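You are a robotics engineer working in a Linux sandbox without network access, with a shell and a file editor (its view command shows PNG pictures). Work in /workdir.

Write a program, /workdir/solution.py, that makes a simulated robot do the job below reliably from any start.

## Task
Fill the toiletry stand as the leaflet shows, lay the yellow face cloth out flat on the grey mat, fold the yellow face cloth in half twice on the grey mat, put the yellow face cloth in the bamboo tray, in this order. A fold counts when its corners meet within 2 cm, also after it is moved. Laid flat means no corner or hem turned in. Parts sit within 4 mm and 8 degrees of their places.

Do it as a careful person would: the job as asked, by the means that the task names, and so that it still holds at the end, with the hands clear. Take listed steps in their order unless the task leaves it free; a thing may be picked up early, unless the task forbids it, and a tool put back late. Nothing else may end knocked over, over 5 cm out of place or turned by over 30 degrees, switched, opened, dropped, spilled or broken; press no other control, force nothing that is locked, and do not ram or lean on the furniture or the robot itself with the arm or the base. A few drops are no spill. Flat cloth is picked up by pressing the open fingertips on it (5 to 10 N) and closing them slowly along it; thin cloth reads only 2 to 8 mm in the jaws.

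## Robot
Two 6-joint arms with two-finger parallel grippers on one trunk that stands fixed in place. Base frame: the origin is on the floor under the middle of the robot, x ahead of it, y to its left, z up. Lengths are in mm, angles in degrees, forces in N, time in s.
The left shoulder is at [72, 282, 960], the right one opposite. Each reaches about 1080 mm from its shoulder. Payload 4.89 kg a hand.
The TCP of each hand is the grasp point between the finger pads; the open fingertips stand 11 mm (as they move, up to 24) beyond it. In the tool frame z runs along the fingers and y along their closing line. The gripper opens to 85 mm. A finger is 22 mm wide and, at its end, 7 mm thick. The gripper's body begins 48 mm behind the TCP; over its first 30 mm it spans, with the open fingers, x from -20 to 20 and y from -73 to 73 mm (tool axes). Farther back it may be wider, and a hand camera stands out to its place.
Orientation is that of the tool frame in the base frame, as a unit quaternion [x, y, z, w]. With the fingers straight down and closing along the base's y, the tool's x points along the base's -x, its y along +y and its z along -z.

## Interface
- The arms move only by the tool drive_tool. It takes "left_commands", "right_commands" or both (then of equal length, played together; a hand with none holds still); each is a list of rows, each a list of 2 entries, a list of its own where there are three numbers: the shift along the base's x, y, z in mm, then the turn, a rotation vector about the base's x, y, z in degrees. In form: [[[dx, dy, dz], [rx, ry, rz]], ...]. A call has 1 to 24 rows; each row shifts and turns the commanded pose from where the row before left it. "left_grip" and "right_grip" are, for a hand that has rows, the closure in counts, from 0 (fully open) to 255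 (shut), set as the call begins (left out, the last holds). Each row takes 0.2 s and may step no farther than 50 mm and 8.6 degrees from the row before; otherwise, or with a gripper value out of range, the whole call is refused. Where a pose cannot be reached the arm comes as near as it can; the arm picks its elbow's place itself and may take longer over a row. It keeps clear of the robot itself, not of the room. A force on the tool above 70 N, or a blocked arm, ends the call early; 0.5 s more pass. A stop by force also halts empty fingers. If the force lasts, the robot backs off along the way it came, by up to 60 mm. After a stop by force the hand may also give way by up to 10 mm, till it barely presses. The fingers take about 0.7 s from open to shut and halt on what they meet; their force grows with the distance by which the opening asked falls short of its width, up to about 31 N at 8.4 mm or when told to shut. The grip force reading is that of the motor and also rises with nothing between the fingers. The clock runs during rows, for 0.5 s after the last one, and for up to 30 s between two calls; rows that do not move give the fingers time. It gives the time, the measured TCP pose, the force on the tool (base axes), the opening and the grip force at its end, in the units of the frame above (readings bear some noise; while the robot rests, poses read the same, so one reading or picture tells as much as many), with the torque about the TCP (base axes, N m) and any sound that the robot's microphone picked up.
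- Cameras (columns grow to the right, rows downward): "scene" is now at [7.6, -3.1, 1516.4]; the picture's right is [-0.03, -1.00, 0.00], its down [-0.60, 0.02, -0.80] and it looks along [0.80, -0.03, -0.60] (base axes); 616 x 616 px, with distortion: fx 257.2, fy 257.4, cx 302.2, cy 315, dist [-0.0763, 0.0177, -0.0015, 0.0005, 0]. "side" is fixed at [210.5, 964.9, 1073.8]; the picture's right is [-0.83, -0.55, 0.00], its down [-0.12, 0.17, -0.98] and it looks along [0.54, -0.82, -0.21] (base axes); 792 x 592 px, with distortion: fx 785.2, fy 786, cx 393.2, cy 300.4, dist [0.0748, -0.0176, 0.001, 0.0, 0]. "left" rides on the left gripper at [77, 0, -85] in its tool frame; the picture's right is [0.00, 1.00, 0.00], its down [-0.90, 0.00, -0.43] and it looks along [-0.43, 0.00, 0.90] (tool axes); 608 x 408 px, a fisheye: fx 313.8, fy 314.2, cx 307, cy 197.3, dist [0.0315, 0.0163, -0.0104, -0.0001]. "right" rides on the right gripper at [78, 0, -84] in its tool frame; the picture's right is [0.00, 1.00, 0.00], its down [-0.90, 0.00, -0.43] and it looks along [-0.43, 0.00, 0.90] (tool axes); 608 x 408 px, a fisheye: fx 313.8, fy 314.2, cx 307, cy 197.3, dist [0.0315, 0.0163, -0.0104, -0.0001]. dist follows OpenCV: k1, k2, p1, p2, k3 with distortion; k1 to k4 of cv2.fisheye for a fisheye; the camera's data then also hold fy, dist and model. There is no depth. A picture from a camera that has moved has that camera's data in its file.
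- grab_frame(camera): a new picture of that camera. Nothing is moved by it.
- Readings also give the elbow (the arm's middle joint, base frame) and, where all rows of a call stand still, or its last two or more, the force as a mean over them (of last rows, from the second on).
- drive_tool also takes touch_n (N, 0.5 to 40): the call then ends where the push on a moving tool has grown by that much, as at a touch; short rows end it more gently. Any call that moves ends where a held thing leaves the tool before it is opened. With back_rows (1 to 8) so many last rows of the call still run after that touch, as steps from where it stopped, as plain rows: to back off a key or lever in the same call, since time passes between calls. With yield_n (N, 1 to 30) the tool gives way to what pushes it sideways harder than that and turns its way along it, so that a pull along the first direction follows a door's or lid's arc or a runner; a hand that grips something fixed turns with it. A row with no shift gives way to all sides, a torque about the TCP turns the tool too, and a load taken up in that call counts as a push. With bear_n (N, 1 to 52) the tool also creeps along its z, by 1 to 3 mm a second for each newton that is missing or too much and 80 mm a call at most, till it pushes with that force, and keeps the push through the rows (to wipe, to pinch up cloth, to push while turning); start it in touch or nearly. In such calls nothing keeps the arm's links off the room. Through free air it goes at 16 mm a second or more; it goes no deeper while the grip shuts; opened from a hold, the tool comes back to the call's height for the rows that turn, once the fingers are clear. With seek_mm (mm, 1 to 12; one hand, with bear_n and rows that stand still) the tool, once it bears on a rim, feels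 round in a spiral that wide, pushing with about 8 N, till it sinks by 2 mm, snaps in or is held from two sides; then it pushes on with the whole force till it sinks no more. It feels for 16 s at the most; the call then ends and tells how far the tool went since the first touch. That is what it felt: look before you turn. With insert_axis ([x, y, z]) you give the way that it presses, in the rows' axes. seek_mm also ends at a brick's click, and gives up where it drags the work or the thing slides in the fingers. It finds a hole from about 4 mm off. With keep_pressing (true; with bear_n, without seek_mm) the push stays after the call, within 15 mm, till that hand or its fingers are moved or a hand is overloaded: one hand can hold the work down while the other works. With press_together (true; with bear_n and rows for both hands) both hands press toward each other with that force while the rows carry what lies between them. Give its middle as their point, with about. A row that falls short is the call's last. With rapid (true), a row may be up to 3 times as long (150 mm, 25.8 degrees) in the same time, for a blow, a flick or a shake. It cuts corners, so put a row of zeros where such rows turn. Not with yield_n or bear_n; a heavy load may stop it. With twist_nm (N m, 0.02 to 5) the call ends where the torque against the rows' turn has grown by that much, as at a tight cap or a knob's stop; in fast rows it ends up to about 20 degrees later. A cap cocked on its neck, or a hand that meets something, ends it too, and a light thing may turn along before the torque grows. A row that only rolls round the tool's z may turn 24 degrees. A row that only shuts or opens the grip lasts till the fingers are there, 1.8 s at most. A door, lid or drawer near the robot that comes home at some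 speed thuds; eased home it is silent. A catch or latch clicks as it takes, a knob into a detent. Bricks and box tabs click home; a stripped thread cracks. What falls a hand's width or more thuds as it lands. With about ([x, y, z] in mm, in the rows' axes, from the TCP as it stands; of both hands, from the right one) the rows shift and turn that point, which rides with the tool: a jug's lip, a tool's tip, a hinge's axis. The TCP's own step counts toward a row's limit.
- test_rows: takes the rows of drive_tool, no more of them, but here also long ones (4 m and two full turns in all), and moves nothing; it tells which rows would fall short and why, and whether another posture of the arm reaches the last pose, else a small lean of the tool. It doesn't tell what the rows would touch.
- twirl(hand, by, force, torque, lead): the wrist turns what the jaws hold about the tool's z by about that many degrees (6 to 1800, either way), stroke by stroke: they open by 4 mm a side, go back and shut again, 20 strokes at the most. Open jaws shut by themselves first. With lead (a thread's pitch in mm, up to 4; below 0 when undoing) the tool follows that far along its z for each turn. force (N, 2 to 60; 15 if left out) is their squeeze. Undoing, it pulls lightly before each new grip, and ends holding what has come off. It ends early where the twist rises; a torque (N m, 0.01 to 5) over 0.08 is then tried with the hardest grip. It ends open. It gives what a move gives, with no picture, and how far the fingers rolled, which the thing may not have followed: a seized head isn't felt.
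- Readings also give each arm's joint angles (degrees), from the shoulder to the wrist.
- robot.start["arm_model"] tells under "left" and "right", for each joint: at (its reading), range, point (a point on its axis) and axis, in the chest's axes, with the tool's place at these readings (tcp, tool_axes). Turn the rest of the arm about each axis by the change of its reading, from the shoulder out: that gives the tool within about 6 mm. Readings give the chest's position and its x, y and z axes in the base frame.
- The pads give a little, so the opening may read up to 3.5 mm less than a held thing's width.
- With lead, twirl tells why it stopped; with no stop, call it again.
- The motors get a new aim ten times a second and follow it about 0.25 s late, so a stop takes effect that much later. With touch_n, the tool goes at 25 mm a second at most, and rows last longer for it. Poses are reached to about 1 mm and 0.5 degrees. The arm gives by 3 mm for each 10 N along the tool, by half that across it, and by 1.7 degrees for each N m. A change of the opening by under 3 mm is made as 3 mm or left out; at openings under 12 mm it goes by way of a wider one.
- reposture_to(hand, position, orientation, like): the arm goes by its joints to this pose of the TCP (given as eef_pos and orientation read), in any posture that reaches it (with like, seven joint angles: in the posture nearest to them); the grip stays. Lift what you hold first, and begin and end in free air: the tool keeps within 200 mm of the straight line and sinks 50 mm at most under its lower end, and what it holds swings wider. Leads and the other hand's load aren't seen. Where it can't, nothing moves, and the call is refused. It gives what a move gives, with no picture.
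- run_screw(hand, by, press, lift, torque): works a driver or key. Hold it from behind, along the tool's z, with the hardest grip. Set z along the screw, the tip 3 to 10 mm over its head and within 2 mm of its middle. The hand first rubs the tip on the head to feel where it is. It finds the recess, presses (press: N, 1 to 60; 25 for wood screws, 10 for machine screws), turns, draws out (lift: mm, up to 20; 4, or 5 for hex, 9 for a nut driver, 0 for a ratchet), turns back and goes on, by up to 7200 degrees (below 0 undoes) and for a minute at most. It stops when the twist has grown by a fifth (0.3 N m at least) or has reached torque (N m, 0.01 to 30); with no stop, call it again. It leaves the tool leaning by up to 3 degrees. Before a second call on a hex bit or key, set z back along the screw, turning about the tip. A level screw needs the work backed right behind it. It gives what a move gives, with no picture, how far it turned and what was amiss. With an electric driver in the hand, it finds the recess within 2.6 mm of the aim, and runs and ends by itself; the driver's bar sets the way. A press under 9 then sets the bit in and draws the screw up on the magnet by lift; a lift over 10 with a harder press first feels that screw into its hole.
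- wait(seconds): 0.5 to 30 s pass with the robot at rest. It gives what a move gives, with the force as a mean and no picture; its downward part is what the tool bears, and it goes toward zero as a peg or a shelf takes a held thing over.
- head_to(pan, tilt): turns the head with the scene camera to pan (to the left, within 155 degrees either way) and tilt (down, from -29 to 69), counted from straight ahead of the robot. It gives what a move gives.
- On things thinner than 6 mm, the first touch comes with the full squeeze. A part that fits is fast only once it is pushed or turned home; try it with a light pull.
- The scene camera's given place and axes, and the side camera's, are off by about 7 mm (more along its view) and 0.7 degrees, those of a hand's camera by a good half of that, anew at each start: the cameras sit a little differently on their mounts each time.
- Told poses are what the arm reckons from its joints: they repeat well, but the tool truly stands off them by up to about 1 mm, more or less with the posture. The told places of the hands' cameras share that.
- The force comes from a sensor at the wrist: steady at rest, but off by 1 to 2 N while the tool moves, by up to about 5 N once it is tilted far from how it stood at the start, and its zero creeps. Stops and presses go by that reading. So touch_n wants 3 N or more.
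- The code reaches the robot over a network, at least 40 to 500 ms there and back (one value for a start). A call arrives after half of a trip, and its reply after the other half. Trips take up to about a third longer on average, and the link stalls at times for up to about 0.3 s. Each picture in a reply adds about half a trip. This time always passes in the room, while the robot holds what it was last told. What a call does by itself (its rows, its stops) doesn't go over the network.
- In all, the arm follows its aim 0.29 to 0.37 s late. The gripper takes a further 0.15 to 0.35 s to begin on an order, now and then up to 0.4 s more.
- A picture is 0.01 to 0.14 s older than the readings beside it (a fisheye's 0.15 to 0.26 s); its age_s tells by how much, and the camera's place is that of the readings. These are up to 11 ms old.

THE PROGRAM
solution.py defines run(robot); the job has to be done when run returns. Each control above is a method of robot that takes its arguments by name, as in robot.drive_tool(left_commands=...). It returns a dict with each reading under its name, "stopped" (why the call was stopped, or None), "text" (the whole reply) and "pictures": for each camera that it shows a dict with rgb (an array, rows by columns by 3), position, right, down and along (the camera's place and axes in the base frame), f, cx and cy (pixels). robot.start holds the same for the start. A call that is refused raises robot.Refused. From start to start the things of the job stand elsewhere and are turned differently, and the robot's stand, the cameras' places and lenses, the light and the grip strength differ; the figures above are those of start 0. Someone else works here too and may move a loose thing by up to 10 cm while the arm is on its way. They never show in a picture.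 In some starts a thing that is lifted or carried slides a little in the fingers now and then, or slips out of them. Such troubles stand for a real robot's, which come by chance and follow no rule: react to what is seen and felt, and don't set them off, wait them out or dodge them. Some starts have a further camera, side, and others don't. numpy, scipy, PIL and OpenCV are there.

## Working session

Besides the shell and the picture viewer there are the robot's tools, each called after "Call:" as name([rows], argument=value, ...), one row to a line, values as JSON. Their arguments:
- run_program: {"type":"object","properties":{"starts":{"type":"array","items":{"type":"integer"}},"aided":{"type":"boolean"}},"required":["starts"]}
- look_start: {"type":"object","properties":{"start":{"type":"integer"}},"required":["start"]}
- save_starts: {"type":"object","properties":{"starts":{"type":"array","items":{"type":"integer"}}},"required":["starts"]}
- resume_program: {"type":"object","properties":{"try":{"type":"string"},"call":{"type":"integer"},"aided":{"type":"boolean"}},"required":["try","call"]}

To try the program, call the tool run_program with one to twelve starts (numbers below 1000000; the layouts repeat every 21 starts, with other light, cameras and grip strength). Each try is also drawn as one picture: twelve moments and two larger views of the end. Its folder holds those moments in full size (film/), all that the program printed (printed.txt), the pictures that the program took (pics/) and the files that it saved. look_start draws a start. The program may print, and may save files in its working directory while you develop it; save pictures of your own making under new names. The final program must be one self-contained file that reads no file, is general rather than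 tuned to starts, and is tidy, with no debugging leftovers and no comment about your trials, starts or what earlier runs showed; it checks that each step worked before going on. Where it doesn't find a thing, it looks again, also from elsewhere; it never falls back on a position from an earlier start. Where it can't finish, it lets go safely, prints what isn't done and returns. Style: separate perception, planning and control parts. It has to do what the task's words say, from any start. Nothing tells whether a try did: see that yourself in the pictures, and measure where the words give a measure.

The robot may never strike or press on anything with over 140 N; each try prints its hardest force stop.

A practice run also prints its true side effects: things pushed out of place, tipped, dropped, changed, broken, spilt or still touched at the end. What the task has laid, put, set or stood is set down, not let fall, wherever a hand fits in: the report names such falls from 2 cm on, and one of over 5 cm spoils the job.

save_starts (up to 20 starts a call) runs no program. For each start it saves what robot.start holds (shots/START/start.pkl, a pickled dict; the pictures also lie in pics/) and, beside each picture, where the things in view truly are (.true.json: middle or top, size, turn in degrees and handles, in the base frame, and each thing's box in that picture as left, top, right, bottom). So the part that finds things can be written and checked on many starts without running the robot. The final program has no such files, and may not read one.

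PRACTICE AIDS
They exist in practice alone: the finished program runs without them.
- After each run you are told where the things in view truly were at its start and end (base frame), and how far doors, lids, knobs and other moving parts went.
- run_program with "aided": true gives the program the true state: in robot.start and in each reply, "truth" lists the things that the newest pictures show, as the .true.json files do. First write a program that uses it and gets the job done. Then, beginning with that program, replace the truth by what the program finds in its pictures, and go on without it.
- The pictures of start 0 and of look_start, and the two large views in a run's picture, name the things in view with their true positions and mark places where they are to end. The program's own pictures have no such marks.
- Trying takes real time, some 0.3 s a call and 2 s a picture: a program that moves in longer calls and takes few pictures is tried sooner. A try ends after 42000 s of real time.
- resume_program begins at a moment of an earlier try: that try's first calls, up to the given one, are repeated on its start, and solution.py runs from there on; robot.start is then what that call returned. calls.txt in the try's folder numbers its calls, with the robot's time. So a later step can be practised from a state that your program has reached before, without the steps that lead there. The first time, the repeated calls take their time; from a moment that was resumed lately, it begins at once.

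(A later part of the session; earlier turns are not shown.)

Call:
run_program(starts=[148,149,150,151,152,153,154,155,156,157,158,159])

```text
start 148: the program ran to its end; ended at 2664 s after 1088 calls; force stops 0; side effects: none; picture: runs/110_start148/film.png
truly, at the start (base frame, mm): toiletry stand middle [757.0, 157.0, 751.0], turned -87.0 degrees; footed soap dish middle [707.0, 274.0, 756.0], turned 126.0 degrees; shampoo bottle middle [1044.0, 295.0, 782.0], turned 138.0 degrees; shower gel bottle middle [699.0, 401.0, 782.0], turned 0.0 degrees; lotion bottle middle [876.0, 294.0, 782.0], turned -134.0 degrees; tooth mug middle [790.0, 422.0, 777.0], turned -33.0 degrees; round guest soap middle [614.0, 294.0, 750.0], turned 41.0 degrees; yellow face cloth middle [981.0, -470.0, 758.0], its own corners [[1070.0, -406.0, 743.0], [1004.0, -538.0, 743.0], [949.0, -568.0, 743.0], [898.0, -351.0, 747.0]], 36% lying open; grey mat top [785.0, -100.0, 743.0], turned -90.0 degrees; bamboo tray top [731.0, -417.0, 746.0], turned -83.0 degrees; bamboo tray middle [731.0, -417.0, 753.0], turned -83.0 degrees
truly, at the end (base frame, mm): toiletry stand middle [757.0, 157.0, 751.0], turned -87.0 degrees; footed soap dish middle [642.0, 151.0, 762.0], turned 114.0 degrees; shampoo bottle middle [708.0, 155.0, 788.0], turned 123.0 degrees; shower gel bottle middle [762.0, 158.0, 788.0], turned -19.0 degrees; lotion bottle middle [816.0, 160.0, 788.0], turned -145.0 degrees; tooth mug middle [879.0, 162.0, 783.0], turned -51.0 degrees; round guest soap middle [642.0, 153.0, 782.0], turned 28.0 degrees; yellow face cloth middle [728.0, -420.0, 760.0], its own corners [[670.0, -501.0, 760.0], [681.0, -503.0, 757.0], [680.0, -494.0, 749.0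], [670.0, -491.0, 770.0]], 27% lying open; grey mat top [785.0, -100.0, 743.0], turned -90.0 degrees; bamboo tray top [731.0, -417.0, 746.0], turned -83.0 degrees; bamboo tray middle [731.0, -417.0, 753.0], turned -83.0 degrees
Done: the stand is filled, and the folded cloth lies in the tray.

start 149: the program ran to its end; ended at 655 s after 304 calls; force stops 0; side effects: none; picture: runs/110_start149/film.png
truly, at the start (base frame, mm): toiletry stand middle [785.0, 250.0, 751.0], turned -90.0 degrees; footed soap dish middle [639.0, 353.0, 756.0], turned -101.0 degrees; shampoo bottle middle [831.0, 325.0, 782.0], turned -151.0 degrees; shower gel bottle middle [943.0, 424.0, 782.0], turned 72.0 degrees; lotion bottle middle [854.0, 404.0, 782.0], turned -142.0 degrees; tooth mug middle [939.0, 341.0, 777.0], turned 2.0 degrees; round guest soap middle [683.0, 554.0, 750.0], turned 155.0 degrees; yellow face cloth middle [991.0, -328.0, 760.0], its own corners [[1052.0, -236.0, 743.0], [1046.0, -376.0, 743.0], [1014.0, -432.0, 743.0], [871.0, -253.0, 748.0]], 36% lying open; grey mat top [785.0, 0.0, 743.0], turned -90.0 degrees; bamboo tray top [709.0, -328.0, 746.0], turned -90.0 degrees; bamboo tray middle [709.0, -328.0, 753.0], turned -90.0 degrees
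truly, at the end (base frame, mm): toiletry stand middle [785.0, 250.0, 751.0], turned -90.0 degrees; footed soap dish middle [671.0, 251.0, 762.0], turned -110.0 degrees; shampoo bottle middle [735.0, 249.0, 788.0], turned -91.0 degrees; shower gel bottle middle [791.0, 250.0, 788.0], turned 150.0 degrees; lotion bottle middle [844.0, 249.0, 788.0], turned 177.0 degrees; tooth mug middle [907.0, 250.0, 783.0], turned 41.0 degrees; round guest soap middle [670.0, 249.0, 782.0], turned 125.0 degrees; yellow face cloth middle [708.0, -325.0, 758.0], its own corners [[638.0, -387.0, 772.0], [641.0, -398.0, 759.0], [644.0, -395.0, 754.0], [641.0, -383.0, 749.0]], 26% lying open; grey mat top [785.0, 0.0, 743.0], turned -90.0 degrees; bamboo tray top [709.0, -328.0, 746.0], turned -90.0 degrees; bamboo tray middle [709.0, -328.0, 753.0], turned -90.0 degrees
Done: the stand is filled, and the folded cloth lies in the tray.

start 150: the program ran to its end; ended at 1685 s after 683 calls; force stops 0; side effects: none; picture: runs/110_start150/film.png
truly, at the start (base frame, mm): toiletry stand middle [830.0, 259.0, 751.0], turned -92.0 degrees; footed soap dish middle [657.0, 424.0, 756.0], turned 131.0 degrees; shampoo bottle middle [660.0, 340.0, 782.0], turned -54.0 degrees; shower gel bottle middle [830.0, 439.0, 782.0], turned 71.0 degrees; lotion bottle middle [958.0, 441.0, 782.0], turned 173.0 degrees; tooth mug middle [756.0, 391.0, 777.0], turned -58.0 degrees; round guest soap middle [765.0, 519.0, 750.0], turned -3.0 degrees; yellow face cloth middle [961.0, -360.0, 758.0], its own corners [[1036.0, -285.0, 743.0], [993.0, -421.0, 745.0], [951.0, -463.0, 743.0], [859.0, -261.0, 748.0]], 36% lying open; grey mat top [785.0, 0.0, 743.0], turned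 -90.0 degrees; bamboo tray top [733.0, -318.0, 746.0], turned -84.0 degrees; bamboo tray middle [733.0, -318.0, 753.0], turned -84.0 degrees
truly, at the end (base frame, mm): toiletry stand middle [830.0, 259.0, 751.0], turned -92.0 degrees; footed soap dish middle [715.0, 263.0, 762.0], turned 118.0 degrees; shampoo bottle middle [781.0, 261.0, 788.0], turned -44.0 degrees; shower gel bottle middle [835.0, 259.0, 788.0], turned 59.0 degrees; lotion bottle middle [889.0, 258.0, 788.0], turned 160.0 degrees; tooth mug middle [952.0, 256.0, 783.0], turned -66.0 degrees; round guest soap middle [716.0, 264.0, 782.0], turned -27.0 degrees; yellow face cloth middle [731.0, -318.0, 758.0], its own corners [[673.0, -394.0, 754.0], [668.0, -385.0, 750.0], [672.0, -385.0, 771.0], [672.0, -400.0, 759.0]], 27% lying open; grey mat top [785.0, 0.0, 743.0], turned -90.0 degrees; bamboo tray top [733.0, -318.0, 746.0], turned -84.0 degrees
Done: the stand is filled, and the folded cloth lies in the tray.

start 151: the program ran to its end; ended at 1282 s after 507 calls; force stops 0; side effects: none; picture: runs/110_start151/film.png
truly, at the start (base frame, mm): toiletry stand middle [808.0, 251.0, 751.0], turned -95.0 degrees; footed soap dish middle [869.0, 351.0, 756.0], turned 171.0 degrees; shampoo bottle middle [688.0, 528.0, 782.0], turned 43.0 degrees; shower gel bottle middle [725.0, 375.0, 782.0], turned -121.0 degrees; lotion bottle middle [899.0, 435.0, 782.0], turned -98.0 degrees; tooth mug middle [822.0, 510.0, 777.0], turned -132.0 degrees; round guest soap middle [655.0, 433.0, 750.0], turned -22.0 degrees; yellow face cloth middle [1021.0, -300.0, 757.0], its own corners [[1083.0, -207.0, 743.0], [1063.0, -355.0, 743.0], [1021.0, -406.0, 743.0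], [907.0, -212.0, 748.0]], 37% lying open; grey mat top [785.0, 0.0, 743.0], turned -90.0 degrees; bamboo tray top [720.0, -321.0, 746.0], turned -81.0 degrees; bamboo tray middle [720.0, -321.0, 753.0], turned -81.0 degrees
truly, at the end (base frame, mm): toiletry stand middle [808.0, 251.0, 751.0], turned -95.0 degrees; footed soap dish middle [693.0, 261.0, 762.0], turned 158.0 degrees; shampoo bottle middle [759.0, 256.0, 788.0], turned 21.0 degrees; shower gel bottle middle [813.0, 251.0, 788.0], turned -124.0 degrees; lotion bottle middle [867.0, 245.0, 788.0], turned -112.0 degrees; tooth mug middle [929.0, 239.0, 783.0], turned -152.0 degrees; round guest soap middle [694.0, 260.0, 782.0], turned -36.0 degrees; yellow face cloth middle [718.0, -319.0, 758.0], its own corners [[660.0, -401.0, 760.0], [664.0, -393.0, 766.0], [660.0, -386.0, 749.0], [663.0, -398.0, 755.0]], 27% lying open; grey mat top [785.0, 0.0, 743.0], turned -90.0 degrees; bamboo tray top [720.0, -321.0, 746.0], turned -81.0 degrees; bamboo tray middle [720.0, -321.0, 753.0], turned -81.0 degrees
Done: the stand is filled, and the folded cloth lies in the tray.

start 152: the program ran to its end; ended at 760 s after 329 calls; force stops 0; side effects: none; picture: runs/110_start152/film.png
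truly, at the start (base frame, mm): toiletry stand middle [798.0, 211.0, 751.0], turned -89.0 degrees; footed soap dish middle [642.0, 312.0, 756.0], turned -130.0 degrees; shampoo bottle middle [808.0, 333.0, 782.0], turned 121.0 degrees; shower gel bottle middle [888.0, 358.0, 782.0], turned -159.0 degrees; lotion bottle middle [759.0, 449.0, 782.0], turned -153.0 degrees; tooth mug middle [738.0, 301.0, 777.0], turned -23.0 degrees; round guest soap middle [690.0, 407.0, 750.0], turned -71.0 degrees; yellow face cloth middle [1001.0, -354.0, 757.0], its own corners [[1084.0, -278.0, 743.0], [1029.0, -418.0, 743.0], [979.0, -457.0, 743.0], [920.0, -240.0, 747.0]], 36% lying open; grey mat top [785.0, -50.0, 743.0], turned -90.0 degrees; bamboo tray top [724.0, -410.0, 746.0], turned -85.0 degrees; bamboo tray middle [724.0, -410.0, 753.0], turned -85.0 degrees
truly, at the end (base frame, mm): toiletry stand middle [798.0, 211.0, 751.0], turned -89.0 degrees; footed soap dish middle [684.0, 210.0, 762.0], turned -133.0 degrees; shampoo bottle middle [749.0, 210.0, 788.0], turned 111.0 degrees; shower gel bottle middle [803.0, 211.0, 788.0], turned -174.0 degrees; lotion bottle middle [858.0, 212.0, 788.0], turned -177.0 degrees; tooth mug middle [920.0, 213.0, 783.0], turned -12.0 degrees; round guest soap middle [685.0, 211.0, 782.0], turned -90.0 degrees; yellow face cloth middle [725.0, -407.0, 758.0], its own corners [[662.0, -483.0, 759.0], [665.0, -474.0, 768.0], [659.0, -470.0, 749.0], [661.0, -482.0, 753.0]], 26% lying open; grey mat top [785.0, -50.0, 743.0], turned -90.0 degrees; bamboo tray top [724.0, -410.0, 746.0], turned -85.0 degrees; bamboo tray middle [724.0, -410.0, 753.0], turned -85.0 degrees
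Done: the stand is filled, and the folded cloth lies in the tray.

start 153: the program ran to its end; ended at 1061 s after 420 calls; force stops 0; side effects: none; picture: runs/110_start153/film.png
truly, at the start (base frame, mm): toiletry stand middle [782.0, 245.0, 751.0], turned -91.0 degrees; footed soap dish middle [877.0, 377.0, 756.0], turned 0.0 degrees; shampoo bottle middle [887.0, 547.0, 782.0], turned 13.0 degrees; shower gel bottle middle [980.0, 262.0, 782.0], turned 54.0 degrees; lotion bottle middle [711.0, 334.0, 782.0], turned -162.0 degrees; tooth mug middle [802.0, 368.0, 777.0], turned -6.0 degrees; round guest soap middle [814.0, 521.0, 750.0], turned -1.0 degrees; yellow face cloth middle [984.0, -329.0, 760.0], its own corners [[1045.0, -236.0, 743.0], [1036.0, -377.0, 743.0], [1005.0, -432.0, 743.0], [865.0, -254.0, 748.0]], 36% lying open; grey mat top [785.0, 0.0, 743.0], turned -90.0 degrees; bamboo tray top [712.0, -332.0, 746.0], turned -93.0 degrees; bamboo tray middle [712.0, -332.0, 753.0], turned -93.0 degrees
truly, at the end (base frame, mm): toiletry stand middle [782.0, 245.0, 751.0], turned -91.0 degrees; footed soap dish middle [667.0, 247.0, 762.0], turned -12.0 degrees; shampoo bottle middle [733.0, 246.0, 788.0], turned -10.0 degrees; shower gel bottle middle [786.0, 245.0, 788.0], turned 50.0 degrees; lotion bottle middle [840.0, 244.0, 788.0], turned -168.0 degrees; tooth mug middle [903.0, 244.0, 783.0], turned -14.0 degrees; round guest soap middle [667.0, 248.0, 782.0], turned -26.0 degrees; yellow face cloth middle [706.0, -332.0, 758.0], its own corners [[634.0, -388.0, 769.0], [631.0, -390.0, 749.0], [634.0, -397.0, 756.0], [639.0, -399.0, 761.0]], 27% lying open; grey mat top [785.0, 0.0, 743.0], turned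 -90.0 degrees; bamboo tray top [712.0, -332.0, 746.0], turned -93.0 degrees; bamboo tray middle [712.0, -332.0, 753.0], turned -93.0 degrees
Done: the stand is filled, and the folded cloth lies in the tray.

start 154: the program ran to its end; ended at 942 s after 378 calls; force stops 0; side effects: none; picture: runs/110_start154/film.png
truly, at the start (base frame, mm): toiletry stand middle [804.0, 232.0, 751.0], turned -90.0 degrees; footed soap dish middle [676.0, 327.0, 756.0], turned -68.0 degrees; shampoo bottle middle [663.0, 450.0, 782.0], turned -62.0 degrees; shower gel bottle middle [953.0, 510.0, 782.0], turned 20.0 degrees; lotion bottle middle [804.0, 388.0, 782.0], turned 113.0 degrees; tooth mug middle [955.0, 427.0, 777.0], turned -175.0 degrees; round guest soap middle [981.0, 315.0, 750.0], turned 171.0 degrees; yellow face cloth middle [974.0, -349.0, 759.0], its own corners [[1036.0, -261.0, 743.0], [1017.0, -404.0, 743.0], [976.0, -454.0, 743.0], [857.0, -269.0, 748.0]], 35% lying open; grey mat top [785.0, 0.0, 743.0], turned -90.0 degrees; bamboo tray top [713.0, -356.0, 746.0], turned -87.0 degrees; bamboo tray middle [713.0, -356.0, 753.0], turned -87.0 degrees
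truly, at the end (base frame, mm): toiletry stand middle [804.0, 232.0, 751.0], turned -90.0 degrees; footed soap dish middle [689.0, 232.0, 762.0], turned -46.0 degrees; shampoo bottle middle [755.0, 231.0, 788.0], turned -80.0 degrees; shower gel bottle middle [810.0, 232.0, 788.0], turned 0.0 degrees; lotion bottle middle [864.0, 232.0, 788.0], turned 102.0 degrees; tooth mug middle [925.0, 232.0, 783.0], turned -142.0 degrees; round guest soap middle [690.0, 232.0, 782.0], turned 131.0 degrees; yellow face cloth middle [716.0, -358.0, 758.0], its own corners [[651.0, -423.0, 749.0], [654.0, -434.0, 754.0], [646.0, -429.0, 759.0], [649.0, -422.0, 769.0]], 26% lying open; grey mat top [785.0, 0.0, 743.0], turned -90.0 degrees; bamboo tray top [713.0, -356.0, 746.0], turned -87.0 degrees; bamboo tray middle [713.0, -356.0, 753.0], turned -87.0 degrees
Done: the stand is filled, and the folded cloth lies in the tray.

start 155: the program ran to its end; ended at 691 s after 312 calls; force stops 0; side effects: none; picture: runs/110_start155/film.png
truly, at the start (base frame, mm): toiletry stand middle [794.0, 245.0, 751.0], turned -86.0 degrees; footed soap dish middle [729.0, 392.0, 756.0], turned -69.0 degrees; shampoo bottle middle [836.0, 382.0, 782.0], turned -71.0 degrees; shower gel bottle middle [783.0, 554.0, 782.0], turned 116.0 degrees; lotion bottle middle [964.0, 499.0, 782.0], turned -131.0 degrees; tooth mug middle [931.0, 383.0, 777.0], turned 141.0 degrees; round guest soap middle [721.0, 489.0, 750.0], turned 74.0 degrees; yellow face cloth middle [1015.0, -328.0, 759.0], its own corners [[1077.0, -239.0, 743.0], [1065.0, -377.0, 743.0], [1033.0, -432.0, 743.0], [897.0, -248.0, 748.0]], 36% lying open; grey mat top [785.0, 0.0, 743.0], turned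 -90.0 degrees; bamboo tray top [715.0, -334.0, 746.0], turned -88.0 degrees; bamboo tray middle [715.0, -334.0, 753.0], turned -88.0 degrees
truly, at the end (base frame, mm): toiletry stand middle [795.0, 245.0, 751.0], turned -86.0 degrees; footed soap dish middle [679.0, 238.0, 762.0], turned -83.0 degrees; shampoo bottle middle [745.0, 242.0, 788.0], turned -83.0 degrees; shower gel bottle middle [799.0, 246.0, 788.0], turned 92.0 degrees; lotion bottle middle [854.0, 249.0, 788.0], turned -147.0 degrees; tooth mug middle [916.0, 253.0, 783.0], turned 133.0 degrees; round guest soap middle [680.0, 239.0, 782.0], turned 50.0 degrees; yellow face cloth middle [712.0, -334.0, 760.0], its own corners [[651.0, -410.0, 760.0], [648.0, -396.0, 766.0], [655.0, -403.0, 749.0], [651.0, -407.0, 754.0]], 26% lying open; grey mat top [785.0, 0.0, 743.0], turned -90.0 degrees; bamboo tray top [715.0, -334.0, 746.0], turned -88.0 degrees; bamboo tray middle [715.0, -334.0, 753.0], turned -88.0 degrees
Done: the stand is filled, and the folded cloth lies in the tray.

start 156: the program ran to its end; ended at 2081 s after 835 calls; force stops 0; side effects: none; picture: runs/110_start156/film.png
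truly, at the start (base frame, mm): toiletry stand middle [790.0, 154.0, 751.0], turned -95.0 degrees; footed soap dish middle [728.0, 443.0, 756.0], turned -119.0 degrees; shampoo bottle middle [641.0, 448.0, 782.0], turned -120.0 degrees; shower gel bottle middle [859.0, 279.0, 782.0], turned -11.0 degrees; lotion bottle middle [641.0, 253.0, 782.0], turned 53.0 degrees; tooth mug middle [933.0, 283.0, 777.0], turned -36.0 degrees; round guest soap middle [739.0, 309.0, 750.0], turned -74.0 degrees; yellow face cloth middle [1011.0, -400.0, 758.0], its own corners [[1074.0, -308.0, 743.0], [1048.0, -457.0, 744.0], [1012.0, -501.0, 743.0], [903.0, -314.0, 747.0]], 35% lying open; grey mat top [785.0, -100.0, 743.0], turned -90.0 degrees; bamboo tray top [699.0, -460.0, 746.0], turned -91.0 degrees; bamboo tray middle [699.0, -460.0, 753.0], turned -91.0 degrees
truly, at the end (base frame, mm): toiletry stand middle [790.0, 154.0, 751.0], turned -95.0 degrees; footed soap dish middle [676.0, 164.0, 762.0], turned -148.0 degrees; shampoo bottle middle [742.0, 159.0, 788.0], turned -144.0 degrees; shower gel bottle middle [795.0, 153.0, 788.0], turned -21.0 degrees; lotion bottle middle [849.0, 149.0, 788.0], turned 65.0 degrees; tooth mug middle [910.0, 144.0, 783.0], turned -46.0 degrees; round guest soap middle [675.0, 163.0, 782.0], turned -88.0 degrees; yellow face cloth middle [698.0, -459.0, 758.0], its own corners [[628.0, -528.0, 756.0], [629.0, -528.0, 761.0], [629.0, -520.0, 770.0], [626.0, -517.0, 750.0]], 27% lying open; grey mat top [785.0, -100.0, 743.0], turned -90.0 degrees; bamboo tray top [699.0, -460.0, 746.0], turned -91.0 degrees; bamboo tray middle [699.0, -460.0, 753.0], turned -91.0 degrees
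Done: the stand is filled, and the folded cloth lies in the tray.

start 157: the program ran to its end; ended at 710 s after 334 calls; force stops 0; side effects: none; picture: runs/110_start157/film.png
truly, at the start (base frame, mm): toiletry stand middle [834.0, 301.0, 751.0], turned -88.0 degrees; footed soap dish middle [617.0, 399.0, 756.0], turned 17.0 degrees; shampoo bottle middle [825.0, 409.0, 782.0], turned 129.0 degrees; shower gel bottle middle [736.0, 623.0, 782.0], turned 5.0 degrees; lotion bottle middle [884.0, 529.0, 782.0], turned -26.0 degrees; tooth mug middle [942.0, 435.0, 777.0], turned -64.0 degrees; round guest soap middle [640.0, 488.0, 750.0], turned -126.0 degrees; yellow face cloth middle [1009.0, -288.0, 760.0], its own corners [[1074.0, -199.0, 743.0], [1060.0, -339.0, 743.0], [1027.0, -392.0, 743.0], [892.0, -208.0, 748.0]], 35% lying open; grey mat top [785.0, 50.0, 743.0], turned -90.0 degrees; bamboo tray top [715.0, -251.0, 746.0], turned -94.0 degrees; bamboo tray middle [715.0, -251.0, 753.0], turned -94.0 degrees
truly, at the end (base frame, mm): toiletry stand middle [834.0, 301.0, 751.0], turned -88.0 degrees; footed soap dish middle [719.0, 298.0, 762.0], turned 4.0 degrees; shampoo bottle middle [784.0, 299.0, 788.0], turned 121.0 degrees; shower gel bottle middle [839.0, 301.0, 788.0], turned -22.0 degrees; lotion bottle middle [893.0, 303.0, 788.0], turned -42.0 degrees; tooth mug middle [956.0, 305.0, 783.0], turned -72.0 degrees; round guest soap middle [720.0, 298.0, 782.0], turned -144.0 degrees; yellow face cloth middle [713.0, -254.0, 759.0], its own corners [[644.0, -311.0, 749.0], [642.0, -312.0, 774.0], [637.0, -317.0, 759.0], [648.0, -322.0, 755.0]], 26% lying open; grey mat top [785.0, 50.0, 743.0], turned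 -90.0 degrees; bamboo tray top [715.0, -251.0, 746.0], turned -94.0 degrees
Done: the stand is filled, and the folded cloth lies in the tray.

start 158: the program ran to its end; ended at 797 s after 353 calls; force stops 0; side effects: none; picture: runs/110_start158/film.png
truly, at the start (base frame, mm): toiletry stand middle [841.0, 236.0, 751.0], turned -91.0 degrees; footed soap dish middle [823.0, 554.0, 756.0], turned -127.0 degrees; shampoo bottle middle [978.0, 445.0, 782.0], turned 73.0 degrees; shower gel bottle middle [631.0, 358.0, 782.0], turned -128.0 degrees; lotion bottle middle [802.0, 311.0, 782.0], turned 77.0 degrees; tooth mug middle [793.0, 409.0, 777.0], turned -134.0 degrees; round guest soap middle [946.0, 362.0, 750.0], turned -151.0 degrees; yellow face cloth middle [983.0, -288.0, 760.0], its own corners [[1027.0, -190.0, 743.0], [1036.0, -332.0, 743.0], [1013.0, -389.0, 743.0], [862.0, -219.0, 747.0]], 34% lying open; grey mat top [785.0, 0.0, 743.0], turned -90.0 degrees; bamboo tray top [711.0, -346.0, 746.0], turned -99.0 degrees; bamboo tray middle [711.0, -346.0, 753.0], turned -99.0 degrees
truly, at the end (base frame, mm): toiletry stand middle [841.0, 236.0, 751.0], turned -91.0 degrees; footed soap dish middle [726.0, 238.0, 762.0], turned -151.0 degrees; shampoo bottle middle [792.0, 237.0, 788.0], turned 58.0 degrees; shower gel bottle middle [846.0, 236.0, 788.0], turned -135.0 degrees; lotion bottle middle [901.0, 236.0, 788.0], turned 132.0 degrees; tooth mug middle [962.0, 236.0, 783.0], turned -129.0 degrees; round guest soap middle [727.0, 238.0, 782.0], turned -157.0 degrees; yellow face cloth middle [711.0, -348.0, 758.0], its own corners [[628.0, -403.0, 760.0], [633.0, -406.0, 754.0], [633.0, -398.0, 749.0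], [634.0, -399.0, 774.0]], 27% lying open; grey mat top [785.0, 0.0, 743.0], turned -90.0 degrees; bamboo tray top [711.0, -346.0, 746.0], turned -99.0 degrees; bamboo tray middle [711.0, -346.0, 753.0], turned -99.0 degrees
Done: the stand is filled, and the folded cloth lies in the tray.

start 159: the program ran to its end; ended at 655 s after 306 calls; force stops 0; side effects: none; picture: runs/110_start159/film.png
truly, at the start (base frame, mm): toiletry stand middle [844.0, 271.0, 751.0], turned -87.0 degrees; footed soap dish middle [622.0, 362.0, 756.0], turned -157.0 degrees; shampoo bottle middle [849.0, 511.0, 782.0], turned -83.0 degrees; shower gel bottle middle [719.0, 388.0, 782.0], turned 169.0 degrees; lotion bottle middle [787.0, 391.0, 782.0], turned -61.0 degrees; tooth mug middle [667.0, 462.0, 777.0], turned 98.0 degrees; round guest soap middle [874.0, 375.0, 750.0], turned -109.0 degrees; yellow face cloth middle [1027.0, -274.0, 758.0], its own corners [[1089.0, -184.0, 743.0], [1075.0, -328.0, 743.0], [1038.0, -378.0, 743.0], [910.0, -193.0, 748.0]], 36% lying open; grey mat top [785.0, 0.0, 743.0], turned -90.0 degrees; bamboo tray top [733.0, -352.0, 746.0], turned -93.0 degrees; bamboo tray middle [733.0, -352.0, 753.0], turned -93.0 degrees
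truly, at the end (base frame, mm): toiletry stand middle [844.0, 272.0, 751.0], turned -87.0 degrees; footed soap dish middle [729.0, 266.0, 762.0], turned -164.0 degrees; shampoo bottle middle [794.0, 269.0, 788.0], turned -102.0 degrees; shower gel bottle middle [849.0, 272.0, 788.0], turned 161.0 degrees; lotion bottle middle [904.0, 275.0, 788.0], turned -69.0 degrees; tooth mug middle [965.0, 279.0, 783.0], turned 85.0 degrees; round guest soap middle [730.0, 266.0, 782.0], turned -118.0 degrees; yellow face cloth middle [733.0, -349.0, 760.0], its own corners [[661.0, -418.0, 760.0], [667.0, -420.0, 755.0], [667.0, -415.0, 749.0], [661.0, -400.0, 775.0]], 27% lying open; grey mat top [785.0, 0.0, 743.0], turned -90.0 degrees; bamboo tray top [733.0, -352.0, 746.0], turned -93.0 degrees; bamboo tray middle [733.0, -352.0, 753.0], turned -93.0 degrees
Done: the stand is filled, and the folded cloth lies in the tray.
```

```bash
cd /workdir; ls; ls dev | head -100; wc solution.py; cat dev/ends.py
```

```text
dev
pics
runs
shots
solution.py
start0
summ.py
__pycache__
bench.py
build.py
cl.py
cl0.py
cmpc.py
crop.py
cs.py
cs2.py
cs3.py
curl.py
cv.py
draw.py
e079.txt
e080.txt
e090.txt
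e098.txt
ed.py
ends.py
ex.py
extra.py
f1.py
f1d.py
f2.py
final_080.py
final_090.py
final_098.py
gaps.py
gl.py
gl2.py
hist.py
lg.sh
lib0.py
mc.py
mont.py
names.py
pj.py
pn.py
pu.py
pv.py
queue.txt
res.py
rr.sh
seq.py
sl.py
sm.py
sol.py
sol_old.py
sp.py
spy.py
src
src_bak1
src_bak10
src_bak2
src_bak3
src_bak4
src_bak5
src_bak6
src_bak7
src_bak8
src_bak9
stages.py
story.py
sv.py
t1.py
t2.py
t3.py
t4.py
t5.py
t6.py
t7.py
t8.py
t9.py
t_cal.py
t_cal2.py
t_cal3.py
t_cloth0.py
t_col.py
t_edge.py
t_parts.py
t_tray.py
t_tray2.py
tail_cloth.py
tail_data.py
tail_drop.py
tail_f.py
tail_loop.py
tail_r.py
tail_s.py
tail_stand.py
tail_x.py
tail_y.py
tail_z.py
tops.py
tr.py
tv.py
var.py
yl.py
ym.py
  2112  12196 103918 solution.py
"""ends.py file : lines of start, tray yaw, 12 numbers"""
import sys,numpy as np
M=[]
for l in open(sys.argv[1]):
    v=np.array(l.split(),float); c=v[2:].reshape(4,3); c=c[np.argsort(c[:,2])]; a=np.radians(v[1]+90)
    o=c[1:]-c[0]; o[:,:2]=o[:,:2]@np.array([[np.cos(a),-np.sin(a)],[np.sin(a),np.cos(a)]]); D=c[:,None]-c; M.append(o)
    print(int(v[0]),'xy %.1f 3d %.1f'%(np.linalg.norm(D[...,:2],axis=2).max(),np.linalg.norm(D,axis=2).max()),o.round().astype(int).tolist())
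print('mean',np.mean(M,0).round(1).tolist(),'sd',np.std(M,0).round(1).tolist())
```

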